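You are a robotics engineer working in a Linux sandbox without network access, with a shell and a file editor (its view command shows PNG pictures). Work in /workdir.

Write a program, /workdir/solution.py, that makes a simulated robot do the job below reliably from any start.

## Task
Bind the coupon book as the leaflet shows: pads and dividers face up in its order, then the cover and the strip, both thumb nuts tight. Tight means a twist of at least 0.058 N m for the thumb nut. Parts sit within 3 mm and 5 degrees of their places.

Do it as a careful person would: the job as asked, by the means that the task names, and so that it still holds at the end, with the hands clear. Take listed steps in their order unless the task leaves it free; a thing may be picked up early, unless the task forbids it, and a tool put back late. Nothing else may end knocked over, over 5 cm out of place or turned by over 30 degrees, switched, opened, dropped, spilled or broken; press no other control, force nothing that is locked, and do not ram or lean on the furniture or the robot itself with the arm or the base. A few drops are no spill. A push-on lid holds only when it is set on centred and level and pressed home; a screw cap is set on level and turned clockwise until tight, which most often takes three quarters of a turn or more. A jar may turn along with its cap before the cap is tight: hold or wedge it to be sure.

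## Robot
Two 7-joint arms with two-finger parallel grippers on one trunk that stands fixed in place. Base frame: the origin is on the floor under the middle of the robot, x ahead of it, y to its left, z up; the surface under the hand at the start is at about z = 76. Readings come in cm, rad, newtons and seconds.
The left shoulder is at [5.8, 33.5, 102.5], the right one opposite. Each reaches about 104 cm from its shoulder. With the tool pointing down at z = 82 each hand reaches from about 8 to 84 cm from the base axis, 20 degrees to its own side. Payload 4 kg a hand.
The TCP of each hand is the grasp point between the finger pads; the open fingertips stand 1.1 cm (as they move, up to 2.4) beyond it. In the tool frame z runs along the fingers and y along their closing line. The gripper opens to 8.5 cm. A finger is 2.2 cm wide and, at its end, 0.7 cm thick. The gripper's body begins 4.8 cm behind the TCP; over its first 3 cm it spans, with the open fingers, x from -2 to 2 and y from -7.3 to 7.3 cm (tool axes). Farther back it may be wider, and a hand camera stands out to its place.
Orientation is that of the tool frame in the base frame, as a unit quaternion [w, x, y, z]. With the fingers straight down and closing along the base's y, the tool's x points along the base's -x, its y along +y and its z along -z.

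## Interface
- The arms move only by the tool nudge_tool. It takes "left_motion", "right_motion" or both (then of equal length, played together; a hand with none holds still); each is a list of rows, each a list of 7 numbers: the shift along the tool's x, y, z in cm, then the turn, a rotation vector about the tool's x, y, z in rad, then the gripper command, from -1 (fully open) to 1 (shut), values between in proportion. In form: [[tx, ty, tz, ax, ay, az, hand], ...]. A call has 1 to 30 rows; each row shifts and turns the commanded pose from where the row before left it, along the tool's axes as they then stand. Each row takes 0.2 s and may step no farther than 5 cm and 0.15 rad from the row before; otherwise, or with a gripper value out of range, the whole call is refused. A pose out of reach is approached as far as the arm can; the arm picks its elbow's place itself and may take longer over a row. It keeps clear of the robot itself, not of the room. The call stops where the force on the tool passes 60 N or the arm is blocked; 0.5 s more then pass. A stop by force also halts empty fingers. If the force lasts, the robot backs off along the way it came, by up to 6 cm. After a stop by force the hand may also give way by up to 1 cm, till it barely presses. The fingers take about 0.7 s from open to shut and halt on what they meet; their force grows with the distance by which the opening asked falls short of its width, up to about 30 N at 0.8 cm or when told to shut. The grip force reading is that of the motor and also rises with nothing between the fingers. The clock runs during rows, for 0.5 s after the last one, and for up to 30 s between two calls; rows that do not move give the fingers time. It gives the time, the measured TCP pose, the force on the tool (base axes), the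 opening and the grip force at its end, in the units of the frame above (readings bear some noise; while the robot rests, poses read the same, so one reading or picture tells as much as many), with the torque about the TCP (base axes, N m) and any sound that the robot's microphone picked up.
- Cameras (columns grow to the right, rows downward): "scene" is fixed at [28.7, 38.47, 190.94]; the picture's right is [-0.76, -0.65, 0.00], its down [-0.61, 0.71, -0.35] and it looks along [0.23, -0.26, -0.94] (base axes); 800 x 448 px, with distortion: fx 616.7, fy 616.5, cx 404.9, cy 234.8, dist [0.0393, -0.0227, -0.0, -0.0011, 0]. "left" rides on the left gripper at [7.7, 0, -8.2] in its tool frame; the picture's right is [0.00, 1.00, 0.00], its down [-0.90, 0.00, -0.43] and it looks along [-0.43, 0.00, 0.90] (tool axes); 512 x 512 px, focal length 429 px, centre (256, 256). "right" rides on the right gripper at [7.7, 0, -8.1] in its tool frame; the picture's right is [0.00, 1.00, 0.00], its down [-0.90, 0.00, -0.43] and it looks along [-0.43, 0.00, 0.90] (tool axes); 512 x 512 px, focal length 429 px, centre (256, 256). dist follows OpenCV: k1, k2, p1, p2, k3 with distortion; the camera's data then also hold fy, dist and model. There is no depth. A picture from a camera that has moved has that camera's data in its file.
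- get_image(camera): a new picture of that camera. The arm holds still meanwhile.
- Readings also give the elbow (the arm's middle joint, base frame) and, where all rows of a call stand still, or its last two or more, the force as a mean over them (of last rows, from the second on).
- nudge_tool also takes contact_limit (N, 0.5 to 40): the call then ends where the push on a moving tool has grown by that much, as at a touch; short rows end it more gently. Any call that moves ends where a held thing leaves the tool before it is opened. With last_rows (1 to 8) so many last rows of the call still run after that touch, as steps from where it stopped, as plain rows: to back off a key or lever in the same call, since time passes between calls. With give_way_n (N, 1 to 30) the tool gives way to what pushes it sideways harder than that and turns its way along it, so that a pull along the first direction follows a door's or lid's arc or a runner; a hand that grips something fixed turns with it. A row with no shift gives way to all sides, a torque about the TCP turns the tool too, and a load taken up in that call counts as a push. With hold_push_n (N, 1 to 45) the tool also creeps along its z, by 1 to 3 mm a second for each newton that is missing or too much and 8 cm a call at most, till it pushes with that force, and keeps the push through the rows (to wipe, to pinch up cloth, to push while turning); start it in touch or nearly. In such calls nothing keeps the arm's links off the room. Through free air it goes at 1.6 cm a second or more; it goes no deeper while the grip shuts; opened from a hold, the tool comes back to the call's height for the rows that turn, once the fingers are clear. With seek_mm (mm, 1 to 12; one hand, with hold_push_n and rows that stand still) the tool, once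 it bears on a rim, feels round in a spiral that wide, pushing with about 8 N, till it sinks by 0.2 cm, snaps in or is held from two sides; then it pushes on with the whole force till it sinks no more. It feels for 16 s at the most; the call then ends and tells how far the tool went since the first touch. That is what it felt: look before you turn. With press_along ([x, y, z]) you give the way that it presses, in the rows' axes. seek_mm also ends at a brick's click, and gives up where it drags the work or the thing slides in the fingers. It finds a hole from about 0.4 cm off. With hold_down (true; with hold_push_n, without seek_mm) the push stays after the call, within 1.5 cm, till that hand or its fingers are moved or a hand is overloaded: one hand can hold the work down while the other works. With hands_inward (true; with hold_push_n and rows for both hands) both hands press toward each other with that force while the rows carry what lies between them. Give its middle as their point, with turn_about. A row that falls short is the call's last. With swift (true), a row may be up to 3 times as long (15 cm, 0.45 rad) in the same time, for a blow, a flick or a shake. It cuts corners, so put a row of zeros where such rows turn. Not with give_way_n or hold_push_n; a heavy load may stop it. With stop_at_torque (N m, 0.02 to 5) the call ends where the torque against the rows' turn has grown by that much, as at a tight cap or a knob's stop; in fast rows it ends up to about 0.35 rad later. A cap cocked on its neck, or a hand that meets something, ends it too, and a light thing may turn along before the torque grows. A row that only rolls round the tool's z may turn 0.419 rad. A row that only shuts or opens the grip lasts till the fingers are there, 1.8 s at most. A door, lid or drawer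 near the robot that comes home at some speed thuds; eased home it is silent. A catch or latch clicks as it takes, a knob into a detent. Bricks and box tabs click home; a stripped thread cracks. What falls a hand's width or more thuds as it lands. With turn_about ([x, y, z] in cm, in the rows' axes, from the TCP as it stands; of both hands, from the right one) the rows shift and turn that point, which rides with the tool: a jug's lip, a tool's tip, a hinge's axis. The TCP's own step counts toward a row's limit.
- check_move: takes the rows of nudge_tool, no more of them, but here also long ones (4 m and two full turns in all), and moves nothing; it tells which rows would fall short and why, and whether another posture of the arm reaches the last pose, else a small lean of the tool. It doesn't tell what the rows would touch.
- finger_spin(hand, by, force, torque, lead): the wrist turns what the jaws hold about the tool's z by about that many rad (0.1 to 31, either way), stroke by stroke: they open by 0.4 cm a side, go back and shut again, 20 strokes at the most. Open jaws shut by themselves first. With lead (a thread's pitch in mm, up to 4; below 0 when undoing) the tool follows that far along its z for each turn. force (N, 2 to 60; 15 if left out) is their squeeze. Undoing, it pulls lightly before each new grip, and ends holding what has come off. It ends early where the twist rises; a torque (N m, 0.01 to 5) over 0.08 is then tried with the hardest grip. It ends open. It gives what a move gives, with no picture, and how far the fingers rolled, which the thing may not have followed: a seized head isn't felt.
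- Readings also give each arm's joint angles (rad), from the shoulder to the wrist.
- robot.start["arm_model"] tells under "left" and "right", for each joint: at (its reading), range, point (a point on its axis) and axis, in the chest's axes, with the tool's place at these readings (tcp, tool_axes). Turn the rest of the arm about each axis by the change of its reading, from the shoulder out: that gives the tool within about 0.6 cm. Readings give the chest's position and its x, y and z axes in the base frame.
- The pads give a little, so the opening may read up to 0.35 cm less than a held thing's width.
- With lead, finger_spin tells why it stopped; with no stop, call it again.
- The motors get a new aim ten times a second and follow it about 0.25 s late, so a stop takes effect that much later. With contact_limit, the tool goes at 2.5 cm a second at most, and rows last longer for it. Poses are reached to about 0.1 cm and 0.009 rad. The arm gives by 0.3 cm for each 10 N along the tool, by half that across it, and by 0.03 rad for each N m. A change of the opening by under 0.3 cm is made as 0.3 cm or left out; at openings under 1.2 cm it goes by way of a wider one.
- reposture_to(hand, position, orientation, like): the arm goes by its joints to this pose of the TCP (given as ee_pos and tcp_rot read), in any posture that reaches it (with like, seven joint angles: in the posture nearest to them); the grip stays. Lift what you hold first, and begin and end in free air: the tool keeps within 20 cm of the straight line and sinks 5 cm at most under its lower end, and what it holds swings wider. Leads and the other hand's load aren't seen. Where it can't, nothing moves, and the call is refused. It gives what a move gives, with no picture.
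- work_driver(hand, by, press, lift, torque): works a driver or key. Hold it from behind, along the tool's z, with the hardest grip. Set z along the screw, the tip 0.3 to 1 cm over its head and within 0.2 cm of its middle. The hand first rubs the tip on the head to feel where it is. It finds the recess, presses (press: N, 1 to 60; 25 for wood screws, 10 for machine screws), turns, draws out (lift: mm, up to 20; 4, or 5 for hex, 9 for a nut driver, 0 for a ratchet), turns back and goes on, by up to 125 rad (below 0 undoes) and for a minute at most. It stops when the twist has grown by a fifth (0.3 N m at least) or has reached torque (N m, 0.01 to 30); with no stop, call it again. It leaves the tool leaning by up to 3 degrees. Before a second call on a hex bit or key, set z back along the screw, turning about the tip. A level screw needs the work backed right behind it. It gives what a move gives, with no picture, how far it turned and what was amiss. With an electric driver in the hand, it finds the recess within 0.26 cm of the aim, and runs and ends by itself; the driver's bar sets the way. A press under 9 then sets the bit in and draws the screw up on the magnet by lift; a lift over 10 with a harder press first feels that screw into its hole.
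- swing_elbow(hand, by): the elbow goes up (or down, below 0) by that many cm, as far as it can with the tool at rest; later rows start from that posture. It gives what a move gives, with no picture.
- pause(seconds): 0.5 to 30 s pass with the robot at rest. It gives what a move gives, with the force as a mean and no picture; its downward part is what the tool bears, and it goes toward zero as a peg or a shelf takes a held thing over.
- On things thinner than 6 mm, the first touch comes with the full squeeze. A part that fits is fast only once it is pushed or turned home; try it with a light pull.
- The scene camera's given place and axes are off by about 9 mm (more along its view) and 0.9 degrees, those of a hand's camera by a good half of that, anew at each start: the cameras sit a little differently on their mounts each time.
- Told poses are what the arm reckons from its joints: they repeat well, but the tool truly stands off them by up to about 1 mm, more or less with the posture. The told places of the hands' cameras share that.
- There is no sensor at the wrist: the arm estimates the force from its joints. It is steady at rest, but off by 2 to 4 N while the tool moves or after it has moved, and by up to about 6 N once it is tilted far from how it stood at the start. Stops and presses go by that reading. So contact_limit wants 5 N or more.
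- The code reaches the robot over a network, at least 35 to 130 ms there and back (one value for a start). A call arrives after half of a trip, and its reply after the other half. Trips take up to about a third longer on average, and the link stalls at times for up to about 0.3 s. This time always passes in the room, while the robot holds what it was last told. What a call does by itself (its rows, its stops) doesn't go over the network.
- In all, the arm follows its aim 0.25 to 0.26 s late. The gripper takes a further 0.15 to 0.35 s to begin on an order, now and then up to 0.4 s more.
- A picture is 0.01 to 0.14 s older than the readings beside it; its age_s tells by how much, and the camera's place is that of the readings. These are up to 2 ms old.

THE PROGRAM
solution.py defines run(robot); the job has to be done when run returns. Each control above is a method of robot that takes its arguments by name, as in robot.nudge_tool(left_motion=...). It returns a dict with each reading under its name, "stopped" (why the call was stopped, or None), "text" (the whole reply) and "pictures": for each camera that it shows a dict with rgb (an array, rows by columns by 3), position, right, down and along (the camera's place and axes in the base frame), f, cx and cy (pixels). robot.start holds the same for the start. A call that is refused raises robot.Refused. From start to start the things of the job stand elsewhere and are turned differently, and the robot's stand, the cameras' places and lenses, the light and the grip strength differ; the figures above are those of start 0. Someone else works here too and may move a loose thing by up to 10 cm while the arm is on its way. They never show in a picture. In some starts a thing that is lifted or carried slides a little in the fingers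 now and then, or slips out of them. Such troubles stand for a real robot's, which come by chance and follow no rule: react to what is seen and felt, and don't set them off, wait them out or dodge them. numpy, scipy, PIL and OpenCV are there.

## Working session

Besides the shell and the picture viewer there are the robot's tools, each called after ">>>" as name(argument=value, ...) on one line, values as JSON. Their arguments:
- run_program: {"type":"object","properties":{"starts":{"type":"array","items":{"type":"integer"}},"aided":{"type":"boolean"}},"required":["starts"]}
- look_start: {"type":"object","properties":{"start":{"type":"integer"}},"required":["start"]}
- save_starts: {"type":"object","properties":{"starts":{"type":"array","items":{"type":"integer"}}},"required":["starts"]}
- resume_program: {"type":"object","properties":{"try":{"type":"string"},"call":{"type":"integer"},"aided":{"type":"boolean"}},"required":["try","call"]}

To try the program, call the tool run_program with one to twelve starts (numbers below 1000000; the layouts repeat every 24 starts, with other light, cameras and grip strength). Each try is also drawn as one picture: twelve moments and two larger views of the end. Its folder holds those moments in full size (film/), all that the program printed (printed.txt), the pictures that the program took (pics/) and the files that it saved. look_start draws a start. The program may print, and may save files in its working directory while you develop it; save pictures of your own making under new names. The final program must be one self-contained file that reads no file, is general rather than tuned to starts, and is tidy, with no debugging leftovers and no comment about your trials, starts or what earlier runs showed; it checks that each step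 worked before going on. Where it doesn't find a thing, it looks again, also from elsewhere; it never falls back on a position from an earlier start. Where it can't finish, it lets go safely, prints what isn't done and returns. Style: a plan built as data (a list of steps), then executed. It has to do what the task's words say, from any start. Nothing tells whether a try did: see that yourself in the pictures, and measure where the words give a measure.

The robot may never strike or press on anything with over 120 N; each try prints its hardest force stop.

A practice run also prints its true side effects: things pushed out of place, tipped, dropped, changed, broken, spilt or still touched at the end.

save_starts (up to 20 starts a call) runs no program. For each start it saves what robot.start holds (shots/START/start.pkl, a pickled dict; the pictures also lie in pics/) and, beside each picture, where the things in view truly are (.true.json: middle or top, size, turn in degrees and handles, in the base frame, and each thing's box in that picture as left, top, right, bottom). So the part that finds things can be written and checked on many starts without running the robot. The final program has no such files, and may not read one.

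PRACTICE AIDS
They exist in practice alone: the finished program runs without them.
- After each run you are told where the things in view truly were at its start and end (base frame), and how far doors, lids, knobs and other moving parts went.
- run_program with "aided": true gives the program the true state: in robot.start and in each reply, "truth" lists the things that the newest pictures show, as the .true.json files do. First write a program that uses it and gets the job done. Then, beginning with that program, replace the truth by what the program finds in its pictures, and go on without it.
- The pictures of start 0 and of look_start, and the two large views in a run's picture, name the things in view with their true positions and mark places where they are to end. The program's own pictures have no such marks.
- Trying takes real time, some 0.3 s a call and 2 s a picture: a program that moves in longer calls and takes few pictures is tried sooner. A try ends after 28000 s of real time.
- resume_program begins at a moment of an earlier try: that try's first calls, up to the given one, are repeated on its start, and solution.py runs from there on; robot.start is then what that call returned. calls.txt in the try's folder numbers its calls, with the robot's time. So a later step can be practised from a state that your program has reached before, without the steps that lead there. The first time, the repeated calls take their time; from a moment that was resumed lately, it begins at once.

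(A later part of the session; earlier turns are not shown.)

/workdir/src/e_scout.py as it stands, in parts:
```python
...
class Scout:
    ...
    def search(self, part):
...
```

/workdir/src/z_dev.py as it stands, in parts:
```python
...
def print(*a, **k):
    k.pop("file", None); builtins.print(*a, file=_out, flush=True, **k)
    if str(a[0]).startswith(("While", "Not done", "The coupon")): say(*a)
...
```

>>> run_program(starts=[1,8,17,22,20,5,10,15,16,13], aided=true)

```text
start 1: the program ran to its end; ended at 690 s after 1775 calls; force stops 0; side effects: none; picture: runs/029_start1/film.png
truly, at the start (base frame, cm): blue coupon pad middle [48.1, -8.5, 77.7], turned -135.0 degrees; teal tab divider middle [73.1, 16.6, 77.5], turned -135.0 degrees; green coupon pad middle [91.4, 22.5, 77.7], turned -135.0 degrees; brown tab divider middle [42.1, -26.7, 77.5], turned -135.0 degrees; yellow coupon pad middle [36.4, -20.1, 77.7], turned -135.0 degrees; red tab divider middle [78.6, 34.4, 77.5], turned -135.0 degrees; orange coupon pad middle [67.4, 23.1, 77.7], turned -135.0 degrees; white tab divider middle [53.8, -15.1, 77.5], turned -135.0 degrees; pink coupon pad middle [85.2, 28.7, 77.7], turned -135.0 degrees; floral front cover middle [41.9, -2.3, 77.5], turned -135.0 degrees; binding strip middle [79.7, 10.8, 77.5], turned -135.0 degrees; thumb nut middle [60.7, 16.8, 77.2], turned -7.0 degrees; thumb nut middle [68.4, -3.2, 77.2], turned 56.0 degrees; box lid middle [50.2, -37.5, 85.7], turned -135.0 degrees; gift box middle [50.2, -37.5, 80.8], turned -135.0 degrees; blue card offcut middle [62.9, -30.4, 76.0], turned -73.0 degrees
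truly, at the end (base frame, cm): blue coupon pad middle [48.1, -8.5, 77.7], turned -135.0 degrees; teal tab divider middle [73.1, 16.6, 77.5], turned -135.0 degrees; green coupon pad middle [91.4, 22.5, 77.7], turned -135.0 degrees; brown tab divider middle [42.1, -26.7, 77.5], turned -135.0 degrees; yellow coupon pad middle [36.4, -20.1, 77.7], turned -135.0 degrees; red tab divider middle [78.6, 34.4, 77.5], turned -135.0 degrees; orange coupon pad middle [67.4, 23.1, 77.7], turned -135.0 degrees; white tab divider middle [53.8, -15.1, 77.5], turned -135.0 degrees; pink coupon pad middle [85.2, 28.7, 77.7], turned -135.0 degrees; floral front cover middle [41.9, -2.3, 77.5], turned -135.0 degrees; binding strip middle [79.7, 10.8, 77.5], turned -135.0 degrees; thumb nut middle [62.6, 13.4, 77.4], turned -21.0 degrees; thumb nut middle [55.5, 8.5, 77.4], turned -145.0 degrees; grey work board middle [60.5, 4.6, 76.7], turned -135.0 degrees; back cover middle [64.0, 1.1, 79.3], turned -135.0 degrees; book leaflet middle [76.7, -11.8, 89.3], turned -135.0 degrees
truly, parts that move: top right drawer cabinet drawer slides from 0 (shut) to 315 (open) mm: 0 at the start, 0 to 0 on the way, 0 at the end
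While nut games: the thumb nut won't stay put.
While nut games: the left hand can't get a view of the place.
While nut games: the left hand can't get a view of the place.
While nut games: the left hand can't get a view of the place.
While nut games: the left hand can't get a view of the place.
While nut games: the left hand can't get a view of the place.
While nut games: the left hand can't get a view of the place.
While nut games: the left hand can't get a view of the place.
While nut games: the left hand can't get a view of the place.
While nut games: the left hand can't get a view of the place.
While nut games: the left hand can't get a view of the place.
While nut games: neither hand can get at the thumb nut.
While nut games: the thumb nut won't stay put.
While nut games: neither hand can get at the thumb nut.
While nut games: the thumb nut won't stay put.
While nut games: the thumb nut won't stay put.
While nut games: the left hand can't get a view of the place.
While nut games: the left hand can't get a view of the place.
While nut games: the left hand can't get a view of the place.
While nut games: the left hand can't get a view of the place.
While nut games: the left hand can't get a view of the place.
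While nut games: the left hand can't get a view of the place.
While nut games: the left hand can't get a view of the place.
While nut games: the left hand can't get a view of the place.
While nut games: the left hand can't get a view of the place.
While nut games: the left hand can't get a view of the place.
While nut games: the left hand can't get a view of the place.
While nut games: the left hand can't get a view of the place.
While nut games: the left hand can't get a view of the place.
While nut games: the left hand can't get a view of the place.
While nut games: the left hand can't get a view of the place.
While nut games: the left hand can't get a view of the place.
While nut games: the left hand can't get a view of the place.
While nut games: the left hand can't get a view of the place.
While nut games: the left hand can't get a view of the place.
While nut games: the left hand can't get a view of the place.
While nut games: the left hand can't get a view of the place.
Not done: nut games.

start 8: the program ran to its end; ended at 574 s after 970 calls; force stops 0; side effects: none; picture: runs/029_start8/film.png
truly, at the start (base frame, cm): blue coupon pad middle [40.0, 23.0, 77.7], turned -90.0 degrees; teal tab divider middle [40.0, 58.4, 77.5], turned -90.0 degrees; green coupon pad middle [48.7, 75.5, 77.7], turned -90.0 degrees; brown tab divider middle [48.7, 5.9, 77.5], turned -90.0 degrees; yellow coupon pad middle [40.0, 6.5, 77.7], turned -90.0 degrees; red tab divider middle [31.3, 74.9, 77.5], turned -90.0 degrees; orange coupon pad middle [31.3, 59.0, 77.7], turned -90.0 degrees; white tab divider middle [48.7, 22.4, 77.5], turned -90.0 degrees; pink coupon pad middle [40.0, 75.5, 77.7], turned -90.0 degrees; floral front cover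 middle [31.3, 23.0, 77.5], turned -90.0 degrees; binding strip middle [48.7, 59.0, 77.5], turned -90.0 degrees; thumb nut middle [31.2, 31.9, 77.2], turned -76.0 degrees; thumb nut middle [50.5, 41.9, 77.2], turned 140.0 degrees; box lid middle [62.0, 4.0, 85.7], turned -90.0 degrees; long marker cap middle [62.1, 73.2, 77.5], turned 83.0 degrees; back cover middle [44.5, 41.0, 79.3], turned -90.0 degrees
truly, at the end (base frame, cm): blue coupon pad middle [40.0, 23.0, 77.7], turned -90.0 degrees; teal tab divider middle [40.0, 58.4, 77.5], turned -90.0 degrees; green coupon pad middle [48.7, 75.5, 77.7], turned -90.0 degrees; brown tab divider middle [48.7, 5.9, 77.5], turned -90.0 degrees; red tab divider middle [31.3, 74.9, 77.5], turned -90.0 degrees; orange coupon pad middle [31.3, 59.0, 77.7], turned -90.0 degrees; white tab divider middle [48.7, 22.4, 77.5], turned -90.0 degrees; pink coupon pad middle [40.0, 75.5, 77.7], turned -90.0 degrees; floral front cover middle [31.3, 23.0, 77.5], turned -90.0 degrees; binding strip middle [48.7, 59.0, 77.5], turned -90.0 degrees; thumb nut middle [34.3, 33.3, 77.4], turned 14.0 degrees; thumb nut middle [34.7, 44.5, 77.2], turned 16.0 degrees; grey work board middle [39.5, 41.0, 76.7], turned -90.0 degrees; back cover middle [44.5, 41.0, 79.3], turned -90.0 degrees; book leaflet middle [62.6, 40.9, 89.3], turned -90.0 degrees; top right drawer cabinet drawer middle [43.8, 20.0, 53.7], slid to 0.0 (shut 0.0, open 31.5)
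truly, parts that move: top right drawer cabinet drawer slides from 0 (shut) to 315 (open) mm: 0 at the start, 0 to 0 on the way, 0 at the end
While nut games: the fingers missed the thumb nut.
While nut games: the thumb nut can't be brought to the book.
While nut games: the thumb nut can't be brought to the book.
While nut games: the thumb nut can't be brought to the book.
While nut games: the thumb nut can't be brought to the book.
While nut games: the thumb nut won't stay put.
While nut games: the right hand can't get out of the way.
While nut games: the right hand can't get out of the way.
While nut games: the right hand can't get out of the way.
While nut games: the right hand can't get out of the way.
While nut games: the right hand can't get out of the way.
While nut games: the right hand can't get out of the way.
While nut games: the right hand can't get out of the way.
While nut games: the right hand can't get out of the way.
While nut games: the right hand can't get out of the way.
While nut games: the right hand can't get out of the way.
While nut games: the right hand can't get out of the way.
While nut games: the right hand can't get out of the way.
While nut games: the right hand can't get out of the way.
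While nut games: the right hand can't get out of the way.
While nut games: the right hand can't get out of the way.
While nut games: the right hand can't get out of the way.
While nut games: the right hand can't get out of the way.
While nut games: the right hand can't get out of the way.
While nut games: the right hand can't get out of the way.
While nut games: the right hand can't get out of the way.
While nut games: the right hand can't get out of the way.
While nut games: the right hand can't get out of the way.
While nut games: the right hand can't get out of the way.
While nut games: the right hand can't get out of the way.
While nut games: the right hand can't get out of the way.
While nut games: the right hand can't get out of the way.
While nut games: the right hand can't get out of the way.
While nut games: the right hand can't get out of the way.
While nut games: the right hand can't get out of the way.
While nut games: the right hand can't get out of the way.
While nut games: the right hand can't get out of the way.
Not done: nut games.

start 17: the program ran to its end; ended at 562 s after 286 calls; force stops 0; side effects: none; picture: runs/029_start17/film.png
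truly, at the start (base frame, cm): blue coupon pad middle [40.0, 18.0, 77.7], turned -90.0 degrees; teal tab divider middle [40.0, 53.4, 77.5], turned -90.0 degrees; green coupon pad middle [48.7, 70.5, 77.7], turned -90.0 degrees; brown tab divider middle [48.7, 0.9, 77.5], turned -90.0 degrees; yellow coupon pad middle [40.0, 1.5, 77.7], turned -90.0 degrees; red tab divider middle [31.3, 69.9, 77.5], turned -90.0 degrees; orange coupon pad middle [31.3, 54.0, 77.7], turned -90.0 degrees; white tab divider middle [48.7, 17.4, 77.5], turned -90.0 degrees; pink coupon pad middle [40.0, 70.5, 77.7], turned -90.0 degrees; floral front cover middle [31.3, 18.0, 77.5], turned -90.0 degrees; binding strip middle [48.7, 54.0, 77.5], turned -90.0 degrees; thumb nut middle [37.4, 38.1, 77.2], turned 117.0 degrees; thumb nut middle [28.6, 5.7, 77.2], turned -148.0 degrees; box lid middle [62.0, -1.0, 85.7], turned -90.0 degrees; book leaflet middle [62.6, 35.9, 89.3], turned -90.0 degrees; back cover middle [44.5, 36.0, 79.3], turned -90.0 degrees
truly, at the end (base frame, cm): blue coupon pad middle [40.0, 18.0, 77.7], turned -90.0 degrees; teal tab divider middle [40.0, 53.4, 77.5], turned -90.0 degrees; green coupon pad middle [48.7, 70.5, 77.7], turned -90.0 degrees; yellow coupon pad middle [40.0, 1.5, 77.7], turned -90.0 degrees; red tab divider middle [31.3, 69.9, 77.5], turned -90.0 degrees; orange coupon pad middle [31.4, 54.1, 77.7], turned -90.0 degrees; white tab divider middle [48.7, 17.4, 77.5], turned -90.0 degrees; pink coupon pad middle [40.0, 70.5, 77.7], turned -90.0 degrees; floral front cover middle [31.3, 18.0, 77.5], turned -90.0 degrees; binding strip middle [48.7, 54.0, 77.5], turned -90.0 degrees; thumb nut middle [35.4, 28.9, 77.2], turned -170.0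 degrees; thumb nut middle [32.2, 41.6, 77.4], turned -166.0 degrees; grey work board middle [39.5, 36.0, 76.7], turned -90.0 degrees; back cover middle [44.5, 36.0, 79.3], turned -90.0 degrees; book leaflet middle [62.6, 35.9, 89.3], turned -90.0 degrees; top right drawer cabinet drawer middle [43.8, 15.0, 53.7], slid to 0.0 (shut 0.0, open 31.5)
truly, parts that move: top right drawer cabinet drawer slides from 0 (shut) to 315 (open) mm: 0 at the start, 0 to 0 on the way, 0 at the end
While nut games: neither hand can get at the thumb nut.
While nut games: the thumb nut won't stay put.
While nut games: the thumb nut won't stay put.
While nut games: the thumb nut won't stay put.
While nut games: the thumb nut won't stay put.
While nut games: the thumb nut has left the fingers.
While nut games: the left hand was stopped on its way: stopped in row 16 (left hand): the held thing left the tool; the commanded pose is now the measured one.

start 22: the program ran to its end; ended at 504 s after 663 calls; force stops 0; side effects: none; picture: runs/029_start22/film.png
truly, at the start (base frame, cm): blue coupon pad middle [45.0, 18.0, 77.7], turned -90.0 degrees; teal tab divider middle [45.0, 53.4, 77.5], turned -90.0 degrees; green coupon pad middle [53.7, 70.5, 77.7], turned -90.0 degrees; brown tab divider middle [53.7, 0.9, 77.5], turned -90.0 degrees; yellow coupon pad middle [45.0, 1.5, 77.7], turned -90.0 degrees; red tab divider middle [36.3, 69.9, 77.5], turned -90.0 degrees; orange coupon pad middle [36.3, 54.0, 77.7], turned -90.0 degrees; white tab divider middle [53.7, 17.4, 77.5], turned -90.0 degrees; pink coupon pad middle [45.0, 70.5, 77.7], turned -90.0 degrees; floral front cover middle [36.3, 18.0, 77.5], turned -90.0 degrees; binding strip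 middle [53.7, 54.0, 77.5], turned -90.0 degrees; thumb nut middle [44.5, 43.9, 77.2], turned -165.0 degrees; thumb nut middle [33.1, 28.2, 77.2], turned 135.0 degrees; long marker cap middle [67.1, 68.2, 77.5], turned 83.0 degrees; box lid middle [67.0, -1.0, 85.7], turned -90.0 degrees; back cover middle [49.5, 36.0, 79.3], turned -90.0 degrees
truly, at the end (base frame, cm): blue coupon pad middle [45.0, 18.0, 77.7], turned -90.0 degrees; teal tab divider middle [45.0, 53.4, 77.5], turned -90.0 degrees; green coupon pad middle [53.7, 70.5, 77.7], turned -90.0 degrees; brown tab divider middle [53.7, 0.9, 77.5], turned -90.0 degrees; yellow coupon pad middle [45.0, 1.5, 77.7], turned -90.0 degrees; red tab divider middle [36.3, 69.9, 77.5], turned -90.0 degrees; orange coupon pad middle [36.3, 54.0, 77.7], turned -90.0 degrees; white tab divider middle [53.7, 17.4, 77.5], turned -90.0 degrees; pink coupon pad middle [45.0, 70.5, 77.7], turned -90.0 degrees; floral front cover middle [36.3, 18.0, 77.5], turned -90.0 degrees; binding strip middle [53.7, 54.0, 77.5], turned -90.0 degrees; thumb nut middle [41.5, 32.5, 77.4], turned -158.0 degrees; thumb nut middle [37.9, 41.1, 77.4], turned -12.0 degrees; grey work board middle [44.5, 36.0, 76.7], turned -90.0 degrees; back cover middle [49.5, 36.0, 79.3], turned -90.0 degrees; book leaflet middle [67.6, 35.9, 89.3], turned -90.0 degrees
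truly, parts that move: top right drawer cabinet drawer slides from 0 (shut) to 315 (open) mm: 0 at the start, 0 to 0 on the way, 0 at the end
While nut games: the left hand can't get a view of the place.
While nut games: the left hand can't get a view of the place.
While nut games: the left hand can't get a view of the place.
While nut games: the left hand can't get a view of the place.
While nut games: the left hand can't get a view of the place.
While nut games: the left hand can't get a view of the place.
While nut games: the left hand can't get a view of the place.
While nut games: the left hand can't get a view of the place.
While nut games: the left hand can't get a view of the place.
While nut games: the left hand can't get a view of the place.
While nut games: the left hand can't get a view of the place.
While nut games: the left hand can't get a view of the place.
While nut games: the left hand can't get a view of the place.
While nut games: the left hand can't get a view of the place.
While nut games: the left hand can't get a view of the place.
While nut games: the left hand can't get a view of the place.
While nut games: the left hand can't get a view of the place.
While nut games: the left hand can't get a view of the place.
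While nut games: the left hand can't get a view of the place.
While nut games: the fingers missed the thumb nut.
While nut games: the thumb nut has left the fingers.

start 20: the program ran to its end; ended at 567 s after 340 calls; force stops 0; side effects: none; picture: runs/029_start20/film.png
truly, at the start (base frame, cm): blue coupon pad middle [48.1, -1.4, 77.7], turned -135.0 degrees; teal tab divider middle [73.1, 23.6, 77.5], turned -135.0 degrees; green coupon pad middle [91.4, 29.6, 77.7], turned -135.0 degrees; brown tab divider middle [42.1, -19.6, 77.5], turned -135.0 degrees; yellow coupon pad middle [36.4, -13.1, 77.7], turned -135.0 degrees; red tab divider middle [78.6, 41.5, 77.5], turned -135.0 degrees; orange coupon pad middle [67.4, 30.2, 77.7], turned -135.0 degrees; white tab divider middle [53.8, -8.0, 77.5], turned -135.0 degrees; pink coupon pad middle [85.2, 35.7, 77.7], turned -135.0 degrees; floral front cover middle [41.9, 4.7, 77.5], turned -135.0 degrees; binding strip middle [79.7, 17.9, 77.5], turned -135.0 degrees; thumb nut middle [49.7, 18.6, 77.2], turned 110.0 degrees; thumb nut middle [30.8, -6.1, 77.2], turned 47.0 degrees; box lid middle [50.2, -30.4, 85.7], turned -135.0 degrees; gift box middle [50.2, -30.4, 80.8], turned -135.0 degrees; blue card offcut middle [62.9, -23.3, 76.0], turned -73.0 degrees
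truly, at the end (base frame, cm): blue coupon pad middle [48.1, -1.4, 77.7], turned -135.0 degrees; teal tab divider middle [73.1, 23.6, 77.5], turned -135.0 degrees; green coupon pad middle [91.4, 29.6, 77.7], turned -135.0 degrees; brown tab divider middle [42.1, -19.6, 77.5], turned -135.0 degrees; yellow coupon pad middle [36.4, -13.1, 77.7], turned -135.0 degrees; red tab divider middle [78.6, 41.5, 77.5], turned -135.0 degrees; orange coupon pad middle [67.5, 30.2, 77.7], turned -135.0 degrees; white tab divider middle [53.8, -8.0, 77.5], turned -135.0 degrees; pink coupon pad middle [85.2, 35.7, 77.7], turned -135.0 degrees; floral front cover middle [41.9, 4.7, 77.5], turned -135.0 degrees; binding strip middle [79.7, 17.9, 77.5], turned -135.0 degrees; thumb nut middle [52.6, 9.3, 77.4], turned -106.0 degrees; thumb nut middle [62.7, 19.5, 77.2], turned 63.0 degrees; grey work board middle [60.5, 11.7, 76.7], turned -135.0 degrees; back cover middle [64.0, 8.1, 79.3], turned -135.0 degrees; book leaflet middle [76.7, -4.8, 89.3], turned -135.0 degrees
truly, parts that move: top right drawer cabinet drawer slides from 0 (shut) to 315 (open) mm: 0 at the start, 0 to 0 on the way, 0 at the end
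While nut games: neither hand can get at the thumb nut.
While nut games: neither hand can get at the thumb nut.
While nut games: the thumb nut won't stay put.
While nut games: the thumb nut won't stay put.
While nut games: the fingers missed the thumb nut.

start 5: the program ran to its end; ended at 596 s after 363 calls; force stops 0; side effects: none; picture: runs/029_start5/film.png
truly, at the start (base frame, cm): blue coupon pad middle [51.6, 2.1, 77.7], turned -135.0 degrees; teal tab divider middle [76.6, 27.2, 77.5], turned -135.0 degrees; green coupon pad middle [94.9, 33.1, 77.7], turned -135.0 degrees; brown tab divider middle [45.7, -16.1, 77.5], turned -135.0 degrees; yellow coupon pad middle [40.0, -9.5, 77.7], turned -135.0 degrees; red tab divider middle [82.2, 45.0, 77.5], turned -135.0 degrees; orange coupon pad middle [70.9, 33.7, 77.7], turned -135.0 degrees; white tab divider middle [57.3, -4.4, 77.5], turned -135.0 degrees; pink coupon pad middle [88.7, 39.3, 77.7], turned -135.0 degrees; floral front cover middle [45.5, 8.3, 77.5], turned -135.0 degrees; binding strip middle [83.2, 21.4, 77.5], turned -135.0 degrees; thumb nut middle [72.9, 9.8, 77.2], turned 157.0 degrees; thumb nut middle [60.7, 13.9, 77.2], turned -152.0 degrees; box lid middle [53.7, -26.9, 85.7], turned -135.0 degrees; gift box middle [53.7, -26.9, 80.8], turned -135.0 degrees; blue card offcut middle [66.4, -19.8, 76.0], turned -73.0 degrees
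truly, at the end (base frame, cm): blue coupon pad middle [51.9, 2.0, 77.7], turned -133.0 degrees; teal tab divider middle [76.6, 27.2, 77.5], turned -135.0 degrees; green coupon pad middle [94.9, 33.1, 77.7], turned -135.0 degrees; brown tab divider middle [45.7, -16.1, 77.5], turned -135.0 degrees; yellow coupon pad middle [40.0, -9.5, 77.7], turned -135.0 degrees; red tab divider middle [82.2, 45.0, 77.5], turned -135.0 degrees; orange coupon pad middle [70.9, 33.7, 77.7], turned -135.0 degrees; white tab divider middle [57.3, -4.4, 77.5], turned -135.0 degrees; pink coupon pad middle [88.7, 39.3, 77.7], turned -135.0 degrees; floral front cover middle [45.5, 8.3, 77.5], turned -135.0 degrees; binding strip middle [83.2, 21.4, 77.5], turned -135.0 degrees; thumb nut middle [54.4, 14.7, 77.4], turned 105.0 degrees; thumb nut middle [62.2, 22.9, 77.2], turned -109.0 degrees; grey work board middle [64.0, 15.2, 76.7], turned -135.0 degrees; back cover middle [67.5, 11.7, 79.3], turned -135.0 degrees; book leaflet middle [80.3, -1.2, 89.3], turned -135.0 degrees
truly, parts that move: top right drawer cabinet drawer slides from 0 (shut) to 315 (open) mm: 0 at the start, 0 to 0 on the way, 0 at the end
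While nut games: the fingers missed the thumb nut.
While nut games: neither hand can get at the thumb nut.
While nut games: the fingers missed the thumb nut.
While nut games: the thumb nut has left the fingers.
While nut games: the thumb nut has left the fingers.

start 10: the program ran to its end; ended at 745 s after 2085 calls; force stops 0; side effects: none; picture: runs/029_start10/film.png
truly, at the start (base frame, cm): blue coupon pad middle [48.1, -15.5, 77.7], turned -135.0 degrees; teal tab divider middle [73.1, 9.5, 77.5], turned -135.0 degrees; green coupon pad middle [91.4, 15.4, 77.7], turned -135.0 degrees; brown tab divider middle [42.2, -33.8, 77.5], turned -135.0 degrees; yellow coupon pad middle [36.4, -27.2, 77.7], turned -135.0 degrees; red tab divider middle [78.6, 27.3, 77.5], turned -135.0 degrees; orange coupon pad middle [67.4, 16.1, 77.7], turned -135.0 degrees; white tab divider middle [53.8, -22.1, 77.5], turned -135.0 degrees; pink coupon pad middle [85.2, 21.6, 77.7], turned -135.0 degrees; floral front cover middle [41.9, -9.4, 77.5], turned -135.0 degrees; binding strip middle [79.7, 3.8, 77.5], turned -135.0 degrees; thumb nut middle [69.5, -8.1, 77.2], turned -32.0 degrees; thumb nut middle [61.6, 0.4, 77.2], turned -111.0 degrees; box lid middle [50.2, -44.5, 85.7], turned -135.0 degrees; gift box middle [50.2, -44.5, 80.8], turned -135.0 degrees; blue card offcut middle [62.9, -37.5, 76.0], turned -73.0 degrees
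truly, at the end (base frame, cm): blue coupon pad middle [48.1, -15.5, 77.7], turned -135.0 degrees; teal tab divider middle [73.1, 9.5, 77.5], turned -135.0 degrees; green coupon pad middle [91.4, 15.4, 77.7], turned -135.0 degrees; brown tab divider middle [42.1, -33.8, 77.5], turned -135.0 degrees; yellow coupon pad middle [36.4, -27.2, 77.7], turned -135.0 degrees; red tab divider middle [78.6, 27.3, 77.5], turned -135.0 degrees; orange coupon pad middle [67.4, 16.1, 77.7], turned -135.0 degrees; white tab divider middle [53.8, -22.1, 77.5], turned -135.0 degrees; pink coupon pad middle [85.2, 21.6, 77.7], turned -135.0 degrees; floral front cover middle [41.9, -9.4, 77.5], turned -135.0 degrees; binding strip middle [79.7, 3.8, 77.5], turned -135.0 degrees; thumb nut middle [49.7, -3.6, 77.4], turned 147.0 degrees; thumb nut middle [55.0, 0.4, 77.2], turned -9.0 degrees; grey work board middle [60.5, -2.5, 76.7], turned -135.0 degrees; back cover middle [64.0, -6.0, 79.3], turned -135.0 degrees; book leaflet middle [76.7, -18.9, 89.3], turned -135.0 degrees
truly, parts that move: top right drawer cabinet drawer slides from 0 (shut) to 315 (open) mm: 0 at the start, 0 to 0 on the way, 0 at the end
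While nut games: the fingers missed the thumb nut.
While nut games: the thumb nut won't stay put.
While nut games: the thumb nut won't stay put.
While nut games: the thumb nut won't stay put.
While nut games: the thumb nut won't stay put.
While nut games: the thumb nut can't be brought to the book.
While nut games: the right hand can't get a view of the place.
While nut games: the right hand can't get a view of the place.
While nut games: the right hand can't get a view of the place.
While nut games: the right hand can't get a view of the place.
While nut games: the right hand can't get a view of the place.
While nut games: the right hand can't get a view of the place.
While nut games: the right hand can't get a view of the place.
While nut games: the right hand can't get a view of the place.
While nut games: the right hand can't get a view of the place.
While nut games: the right hand can't get a view of the place.
While nut games: the right hand can't get a view of the place.
While nut games: the right hand can't get a view of the place.
While nut games: the right hand can't get a view of the place.
While nut games: the right hand can't get a view of the place.
While nut games: the right hand can't get a view of the place.
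While nut games: the right hand can't get a view of the place.
While nut games: the right hand can't get a view of the place.
While nut games: the right hand can't get a view of the place.
While nut games: the right hand can't get a view of the place.
While nut games: the right hand can't get a view of the place.
While nut games: the right hand can't get a view of the place.
While nut games: the right hand can't get a view of the place.
While nut games: the right hand can't get a view of the place.
While nut games: the right hand can't get a view of the place.
While nut games: the right hand can't get a view of the place.
While nut games: the right hand can't get a view of the place.
While nut games: the right hand can't get a view of the place.
While nut games: the right hand can't get a view of the place.
While nut games: the right hand can't get a view of the place.
Not done: nut games.

start 15: the program ran to its end; ended at 534 s after 2267 calls; force stops 0; side effects: none; picture: runs/029_start15/film.png
truly, at the start (base frame, cm): blue coupon pad middle [51.6, -4.9, 77.7], turned -135.0 degrees; teal tab divider middle [76.6, 20.1, 77.5], turned -135.0 degrees; green coupon pad middle [94.9, 26.0, 77.7], turned -135.0 degrees; brown tab divider middle [45.7, -23.2, 77.5], turned -135.0 degrees; yellow coupon pad middle [40.0, -16.6, 77.7], turned -135.0 degrees; red tab divider middle [82.2, 37.9, 77.5], turned -135.0 degrees; orange coupon pad middle [70.9, 26.7, 77.7], turned -135.0 degrees; white tab divider middle [57.3, -11.5, 77.5], turned -135.0 degrees; pink coupon pad middle [88.7, 32.2, 77.7], turned -135.0 degrees; floral front cover middle [45.5, 1.2, 77.5], turned -135.0 degrees; binding strip middle [83.2, 14.4, 77.5], turned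 -135.0 degrees; thumb nut middle [58.6, -0.1, 77.2], turned -86.0 degrees; thumb nut middle [63.9, 10.3, 77.2], turned 78.0 degrees; box lid middle [53.7, -33.9, 85.7], turned -135.0 degrees; gift box middle [53.7, -33.9, 80.8], turned -135.0 degrees; blue card offcut middle [66.4, -26.9, 76.0], turned -73.0 degrees
truly, at the end (base frame, cm): blue coupon pad middle [51.7, -5.1, 77.7], turned -135.0 degrees; teal tab divider middle [76.6, 20.1, 77.5], turned -135.0 degrees; green coupon pad middle [94.9, 26.0, 77.7], turned -135.0 degrees; brown tab divider middle [45.7, -23.2, 77.5], turned -135.0 degrees; yellow coupon pad middle [40.0, -16.6, 77.7], turned -135.0 degrees; red tab divider middle [82.2, 37.9, 77.5], turned -135.0 degrees; orange coupon pad middle [70.9, 26.7, 77.7], turned -135.0 degrees; white tab divider middle [57.3, -11.5, 77.5], turned -135.0 degrees; pink coupon pad middle [88.7, 32.2, 77.7], turned -135.0 degrees; floral front cover middle [45.5, 1.2, 77.5], turned -135.0 degrees; binding strip middle [83.2, 14.4, 77.5], turned -135.0 degrees; thumb nut middle [55.5, 3.5, 77.4], turned -8.0 degrees; thumb nut middle [67.7, 15.7, 77.4], turned 43.0 degrees; grey work board middle [64.0, 8.1, 76.7], turned -135.0 degrees; back cover middle [67.5, 4.6, 79.3], turned -135.0 degrees; book leaflet middle [80.3, -8.3, 89.3], turned -135.0 degrees
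truly, parts that move: top right drawer cabinet drawer slides from 0 (shut) to 315 (open) mm: 0 at the start, 0 to 0 on the way, 0 at the end
While nut games: the thumb nut won't stay put.
While nut games: the thumb nut can't be brought to the book.
While nut games: the left hand can't get a view of the place.
While nut games: the left hand can't get a view of the place.
While nut games: the left hand can't get a view of the place.
While nut games: the left hand can't get a view of the place.
While nut games: the left hand can't get a view of the place.
While nut games: the left hand can't get a view of the place.
While nut games: the left hand can't get a view of the place.
While nut games: the left hand can't get a view of the place.
While nut games: the left hand can't get a view of the place.
While nut games: the left hand can't get a view of the place.
While nut games: the left hand can't get a view of the place.
While nut games: the left hand can't get a view of the place.
While nut games: the left hand can't get a view of the place.
While nut games: the left hand can't get a view of the place.
While nut games: the left hand can't get a view of the place.
While nut games: the left hand can't get a view of the place.
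While nut games: the left hand can't get a view of the place.
While nut games: the left hand can't get a view of the place.
While nut games: the left hand can't get a view of the place.
While nut games: the left hand can't get a view of the place.
While nut games: the left hand can't get a view of the place.
While nut games: the left hand can't get a view of the place.
While nut games: the left hand can't get a view of the place.
While nut games: the left hand can't get a view of the place.
While nut games: the left hand can't get a view of the place.
While nut games: the left hand can't get a view of the place.
While nut games: the left hand can't get a view of the place.
While nut games: the left hand can't get a view of the place.
While nut games: the left hand can't get a view of the place.
While nut games: the left hand can't get a view of the place.
While nut games: the left hand can't get a view of the place.
While nut games: the left hand can't get a view of the place.
While nut games: the left hand can't get a view of the place.
While nut games: the left hand can't get a view of the place.
Not done: nut games.

start 16: the program ran to its end; ended at 611 s after 380 calls; force stops 0; side effects: none; picture: runs/029_start16/film.png
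truly, at the start (base frame, cm): blue coupon pad middle [40.0, 23.0, 77.7], turned -90.0 degrees; teal tab divider middle [40.0, 58.4, 77.5], turned -90.0 degrees; green coupon pad middle [48.7, 75.5, 77.7], turned -90.0 degrees; brown tab divider middle [48.7, 5.9, 77.5], turned -90.0 degrees; yellow coupon pad middle [40.0, 6.5, 77.7], turned -90.0 degrees; red tab divider middle [31.3, 74.9, 77.5], turned -90.0 degrees; orange coupon pad middle [31.3, 59.0, 77.7], turned -90.0 degrees; white tab divider middle [48.7, 22.4, 77.5], turned -90.0 degrees; pink coupon pad middle [40.0, 75.5, 77.7], turned -90.0 degrees; floral front cover middle [31.3, 23.0, 77.5], turned -90.0 degrees; binding strip middle [48.7, 59.0, 77.5], turned -90.0 degrees; thumb nut middle [38.9, 44.6, 77.2], turned -71.0 degrees; thumb nut middle [27.1, 39.9, 77.2], turned -32.0 degrees; box lid middle [62.0, 4.0, 85.7], turned -90.0 degrees; back cover middle [44.5, 41.0, 79.3], turned -90.0 degrees; grey work board middle [39.5, 41.0, 76.7], turned -90.0 degrees
truly, at the end (base frame, cm): blue coupon pad middle [40.0, 23.0, 77.7], turned -90.0 degrees; teal tab divider middle [40.0, 58.4, 77.5], turned -90.0 degrees; green coupon pad middle [48.7, 75.5, 77.7], turned -90.0 degrees; brown tab divider middle [48.7, 5.9, 77.5], turned -90.0 degrees; yellow coupon pad middle [40.0, 6.5, 77.7], turned -90.0 degrees; red tab divider middle [31.3, 74.9, 77.5], turned -90.0 degrees; orange coupon pad middle [31.8, 59.1, 77.7], turned -92.0 degrees; white tab divider middle [48.7, 22.4, 77.5], turned -90.0 degrees; pink coupon pad middle [40.0, 75.5, 77.7], turned -90.0 degrees; floral front cover middle [31.3, 23.0, 77.5], turned -90.0 degrees; binding strip middle [48.7, 59.0, 77.5], turned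 -90.0 degrees; thumb nut middle [33.7, 38.8, 77.2], turned -87.0 degrees; thumb nut middle [35.5, 48.0, 77.2], turned -57.0 degrees; grey work board middle [39.5, 41.0, 76.7], turned -90.0 degrees; back cover middle [44.5, 41.0, 79.3], turned -90.0 degrees; book leaflet middle [62.6, 40.9, 89.3], turned -90.0 degrees
truly, parts that move: lemon print bag clip lever turns from 0 (shut) to 20 (open) degrees: -0 at the start, -0 to -0 on the way, -0 at the end
While nut games: the thumb nut won't stay put.
While nut games: the thumb nut won't stay put.
While nut games: the thumb nut won't stay put.
While nut games: the thumb nut won't stay put.
While nut games: the thumb nut won't stay put.
While nut games: the thumb nut won't stay put.
While nut games: the thumb nut won't stay put.
While nut games: the thumb nut can't be brought to the book.

start 13: the program ran to its end; ended at 550 s after 364 calls; force stops 0; side effects: none; picture: runs/029_start13/film.png
truly, at the start (base frame, cm): blue coupon pad middle [40.0, 18.0, 77.7], turned -90.0 degrees; teal tab divider middle [40.0, 53.4, 77.5], turned -90.0 degrees; green coupon pad middle [48.7, 70.5, 77.7], turned -90.0 degrees; brown tab divider middle [48.7, 0.9, 77.5], turned -90.0 degrees; yellow coupon pad middle [40.0, 1.5, 77.7], turned -90.0 degrees; red tab divider middle [31.3, 69.9, 77.5], turned -90.0 degrees; orange coupon pad middle [31.3, 54.0, 77.7], turned -90.0 degrees; white tab divider middle [48.7, 17.4, 77.5], turned -90.0 degrees; pink coupon pad middle [40.0, 70.5, 77.7], turned -90.0 degrees; floral front cover middle [31.3, 18.0, 77.5], turned -90.0 degrees; binding strip middle [48.7, 54.0, 77.5], turned -90.0 degrees; thumb nut middle [49.2, 26.9, 77.2], turned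 89.0 degrees; box lid middle [62.0, -1.0, 85.7], turned -90.0 degrees; long marker cap middle [62.1, 68.2, 77.5], turned 83.0 degrees; lilac crystal pen middle [65.5, 69.8, 77.4], turned 85.0 degrees; white pencil middle [67.5, 68.7, 77.4], turned 83.0 degrees
truly, at the end (base frame, cm): blue coupon pad middle [40.0, 18.0, 77.7], turned -90.0 degrees; teal tab divider middle [40.0, 53.4, 77.5], turned -90.0 degrees; green coupon pad middle [48.7, 70.5, 77.7], turned -90.0 degrees; brown tab divider middle [48.7, 0.9, 77.5], turned -90.0 degrees; yellow coupon pad middle [40.0, 1.5, 77.7], turned -90.0 degrees; red tab divider middle [31.3, 69.9, 77.5], turned -90.0 degrees; orange coupon pad middle [31.4, 54.0, 77.7], turned -89.0 degrees; white tab divider middle [48.7, 17.4, 77.5], turned -90.0 degrees; pink coupon pad middle [40.0, 70.5, 77.7], turned -90.0 degrees; floral front cover middle [31.3, 18.0, 77.5], turned -90.0 degrees; binding strip middle [48.7, 54.0, 77.5], turned -90.0 degrees; thumb nut middle [36.9, 28.6, 77.4], turned -49.0 degrees; thumb nut middle [34.8, 38.6, 77.4], turned 40.0 degrees; grey work board middle [39.5, 36.0, 76.7], turned -90.0 degrees; back cover middle [44.5, 36.0, 79.3], turned -90.0 degrees
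truly, parts that move: top right drawer cabinet drawer slides from 0 (shut) to 315 (open) mm: 0 at the start, 0 to 0 on the way, 0 at the end
While nut games: the thumb nut won't stay put.
While nut games: the thumb nut won't stay put.
Not done: nut games.
```

```bash
cd /workdir; for s in 1 8 22 10 15; do echo "--- $s"; n=$(grep -n "can't get a view\|out of the way" runs/029_start$s/dev.txt | head -1 | cut -d: -f1); sed -n "1,${n}p" runs/029_start$s/dev.txt | grep -v "\[pic" | tail -12 | cut -c1-150 | awk 'NR<=4 || NR>=10'; done; grep -h "put down" runs/029_*/dev.txt | python -c "
import sys,re,numpy as np,collections
c=collections.Counter()
for l in sys.stdin:
    m=re.search(r'put down (\d) -> (\d) \[(.*?)\] (\S+) tool (\S+) (.*)',l); p=np.array(m[3].split(),float); T=eval(m[6])
    t=min(T,key=lambda t:np.linalg.norm(p[:2]-t[0][:2])) if T else None
    c[(m[1],m[2],m[5],t and round(t[1]/90), t and bool(np.linalg.norm(p[:2]-t[0][:2])<0.7))]+=1
for k in sorted(c,key=str): print(k,c[k])"
```

```text
--- 1
   direction same 0.79 other 0.90 heading 64
While nut games: the thumb nut won't stay put.
   cannot follow left [ 25.83  53.49 109.48] -> [53.95  5.46 99.02] wind 45 97 spare 11.9 [ 0.4  0.7  2.2  1.8  2.6 -1.8 -2.9]
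   REFUSED reposture_to it found no way there; nothing moved
   REFUSED reposture_to it found no way there; nothing moved
   call reposture_to left 0 [ 25.81  53.48 109.49] F [0.3, -1.6, -1.6] w 3.07 0.0 q [ 0.4  0.7  2.2  1.8  2.6 -1.8 -2.9] t 312.9 None []
While nut games: the left hand can't get a view of the place.
--- 8
   call reposture_to right 0 [ 26.43 -53.29 109.52] F [1.4, 0.5, -1.1] w 3.08 0.1 q [-0.9 -0.1 -0.1  1.8 -0.   1.4  0.8] t 481.2 None []
   cannot follow right [ 26.43 -53.29 109.52] -> [27.38 33.87 84.82] wind 45 85 spare 4.0 [-0.9 -0.1 -0.1  1.8 -0.   1.4  0.8]
   call reposture_to right 0 [ 26.35 -53.38 109.49] F [1.1, 1.0, -0.9] w 3.08 0.0 q [-0.9 -0.1 -0.1  1.8 -0.   1.4  0.8] t 484.1 None []
   grasp right x-0.2 s0 t60 r-0 o0.44
   cannot follow right [28.51 33.8  89.6 ] -> [ 27.04 -27.2  103.52] wind 92 122 spare 3.2 [ 1.3  1.1 -0.5  0.6  1.   1.5  1.4]
   cannot follow right [28.51 33.8  89.6 ] -> [27.67 -1.06 97.56] wind 92 96 spare 14.3 [ 1.3  1.1 -0.5  0.6  1.   1.5  1.4]
While nut games: the right hand can't get out of the way.
--- 22
   let go at [40.35 32.84 78.12]
While nut games: toppled.
   cannot follow left [35.94 39.62 83.56] -> [39.78 29.47 98.93] wind -121 107 spare 17.3 [-0.6  1.1  0.7  2.2  2.  -1.7  0.3]
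   REFUSED reposture_to it found no way there; nothing moved
   REFUSED reposture_to it found no way there; nothing moved
   call reposture_to left 0 [ 25.81  53.54 109.46] F [0.4, 0.6, -1.7] w 3.08 0.0 q [ 0.3  0.8  2.3  1.8  2.5 -1.9 -2.8] t 246.4 None []
While nut games: the left hand can't get a view of the place.
--- 10
   cannot follow right [51.08 -7.16 98.8 ] -> [ 25.67 -53.43 109.49] wind 98 45 spare 21.3 [ 3.  -0.6  2.5  1.4  3.1 -1.2 -1.5]
   cannot follow right [51.08 -7.16 98.8 ] -> [ 33.29 -39.55 106.28] wind 98 142 spare 23.2 [ 3.  -0.6  2.5  1.4  3.1 -1.2 -1.5]
   cannot follow right [51.08 -7.16 98.8 ] -> [ 40.91 -25.67 103.08] wind 98 120 spare 23.0 [ 3.  -0.6  2.5  1.4  3.1 -1.2 -1.5]
   cannot follow right [51.08 -7.16 98.8 ] -> [50.86 -2.69 93.02] wind 98 9 spare 17.7 [ 3.  -0.6  2.5  1.4  3.1 -1.2 -1.5]
   cannot follow right [51.08 -7.16 98.8 ] -> [ 33.29 -39.55 106.28] wind 98 142 spare 23.2 [ 3.  -0.6  2.5  1.4  3.1 -1.2 -1.5]
   cannot follow right [51.08 -7.16 98.8 ] -> [ 40.91 -25.67 103.08] wind 98 120 spare 23.0 [ 3.  -0.6  2.5  1.4  3.1 -1.2 -1.5]
While nut games: the right hand can't get a view of the place.
--- 15
   cannot follow left [53.86  1.53 99.02] -> [ 25.68  53.43 109.5 ] wind 96 45 spare 21.3 [-2.2 -0.7 -2.9  1.1 -2.9 -1.3  1.5]
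   cannot follow left [53.86  1.53 99.02] -> [ 34.14  37.86 106.36] wind 96 65 spare 12.0 [-2.2 -0.7 -2.9  1.1 -2.9 -1.3  1.5]
   cannot follow left [53.86  1.53 99.02] -> [ 42.59  22.29 103.21] wind 96 86 spare 19.6 [-2.2 -0.7 -2.9  1.1 -2.9 -1.3  1.5]
   cannot follow left [53.86  1.53 99.02] -> [57.96  3.56 93.23] wind 96 9 spare 12.4 [-2.2 -0.7 -2.9  1.1 -2.9 -1.3  1.5]
   cannot follow left [53.86  1.53 99.02] -> [ 34.14  37.86 106.36] wind 96 65 spare 12.0 [-2.2 -0.7 -2.9  1.1 -2.9 -1.3  1.5]
   cannot follow left [53.86  1.53 99.02] -> [ 42.59  22.29 103.21] wind 96 86 spare 19.6 [-2.2 -0.7 -2.9  1.1 -2.9 -1.3  1.5]
While nut games: the left hand can't get a view of the place.
('1', '0', '-0.5', 0, True) 10
('1', '0', '-0.51', 0, True) 1
('1', '0', '-0.7', 0, True) 1
('1', '0', '-0.71', 0, True) 1
('1', '0', '-0.71', 1, True) 1
('1', '0', '-0.71', 2, True) 1
('1', '0', '-0.86', 0, True) 1
('1', '0', '-0.87', 0, True) 1
('1', '1', '-1.0', 1, True) 6
('2', '1', '-0.5', 1, False) 1
('2', '1', '-0.5', 1, True) 3
('2', '2', '-1.0', 2, True) 2
```

```bash
cd /workdir; wc -l src/*.py; cat mk.sh; ls tmp | head -80; nproc
```

```text
   198 src/a_base.py
   199 src/b_rig.py
   452 src/c_vision.py
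   208 src/d_desk.py
   288 src/e_scout.py
   288 src/f_plan.py
   421 src/g_bind.py
    41 src/y_run.py
   108 src/z_dev.py
  2203 total
#!/bin/sh
# mk.sh [extra]: final build without argument, dev build with one
cd /workdir
if [ -z "$1" ]; then cat src/[a-y]_*.py > solution.py; else cat src/[a-y]_*.py src/z_dev.py "$@" > solution.py; fi
python -m py_compile solution.py && wc -l solution.py
a.png
aided_stack14.py
b.png
col.pkl
e1.py
e2.py
e3.py
e4.py
e5.py
m0.png
m12.png
m18.png
m24.png
m6.png
o0
o1
old_head.py
rows.pkl
show.py
src_v1
src_v2
src_v3
t1.py
t2.py
t3.py
t4.py
t_arm.py
t_board.py
t_book.py
t_book2.py
t_book3.py
t_book4.py
t_book5.py
t_book6.py
t_col.py
t_first.py
t_n.py
t_n2.py
t_nut.py
t_plan.py
t_show.py
t_sur.py
t_surv.py
x_none.py
x_nut.py
x_pinch.py
x_res.py
x_roll.py
x_short.py
x_stack.py
x_survey.py
2
```

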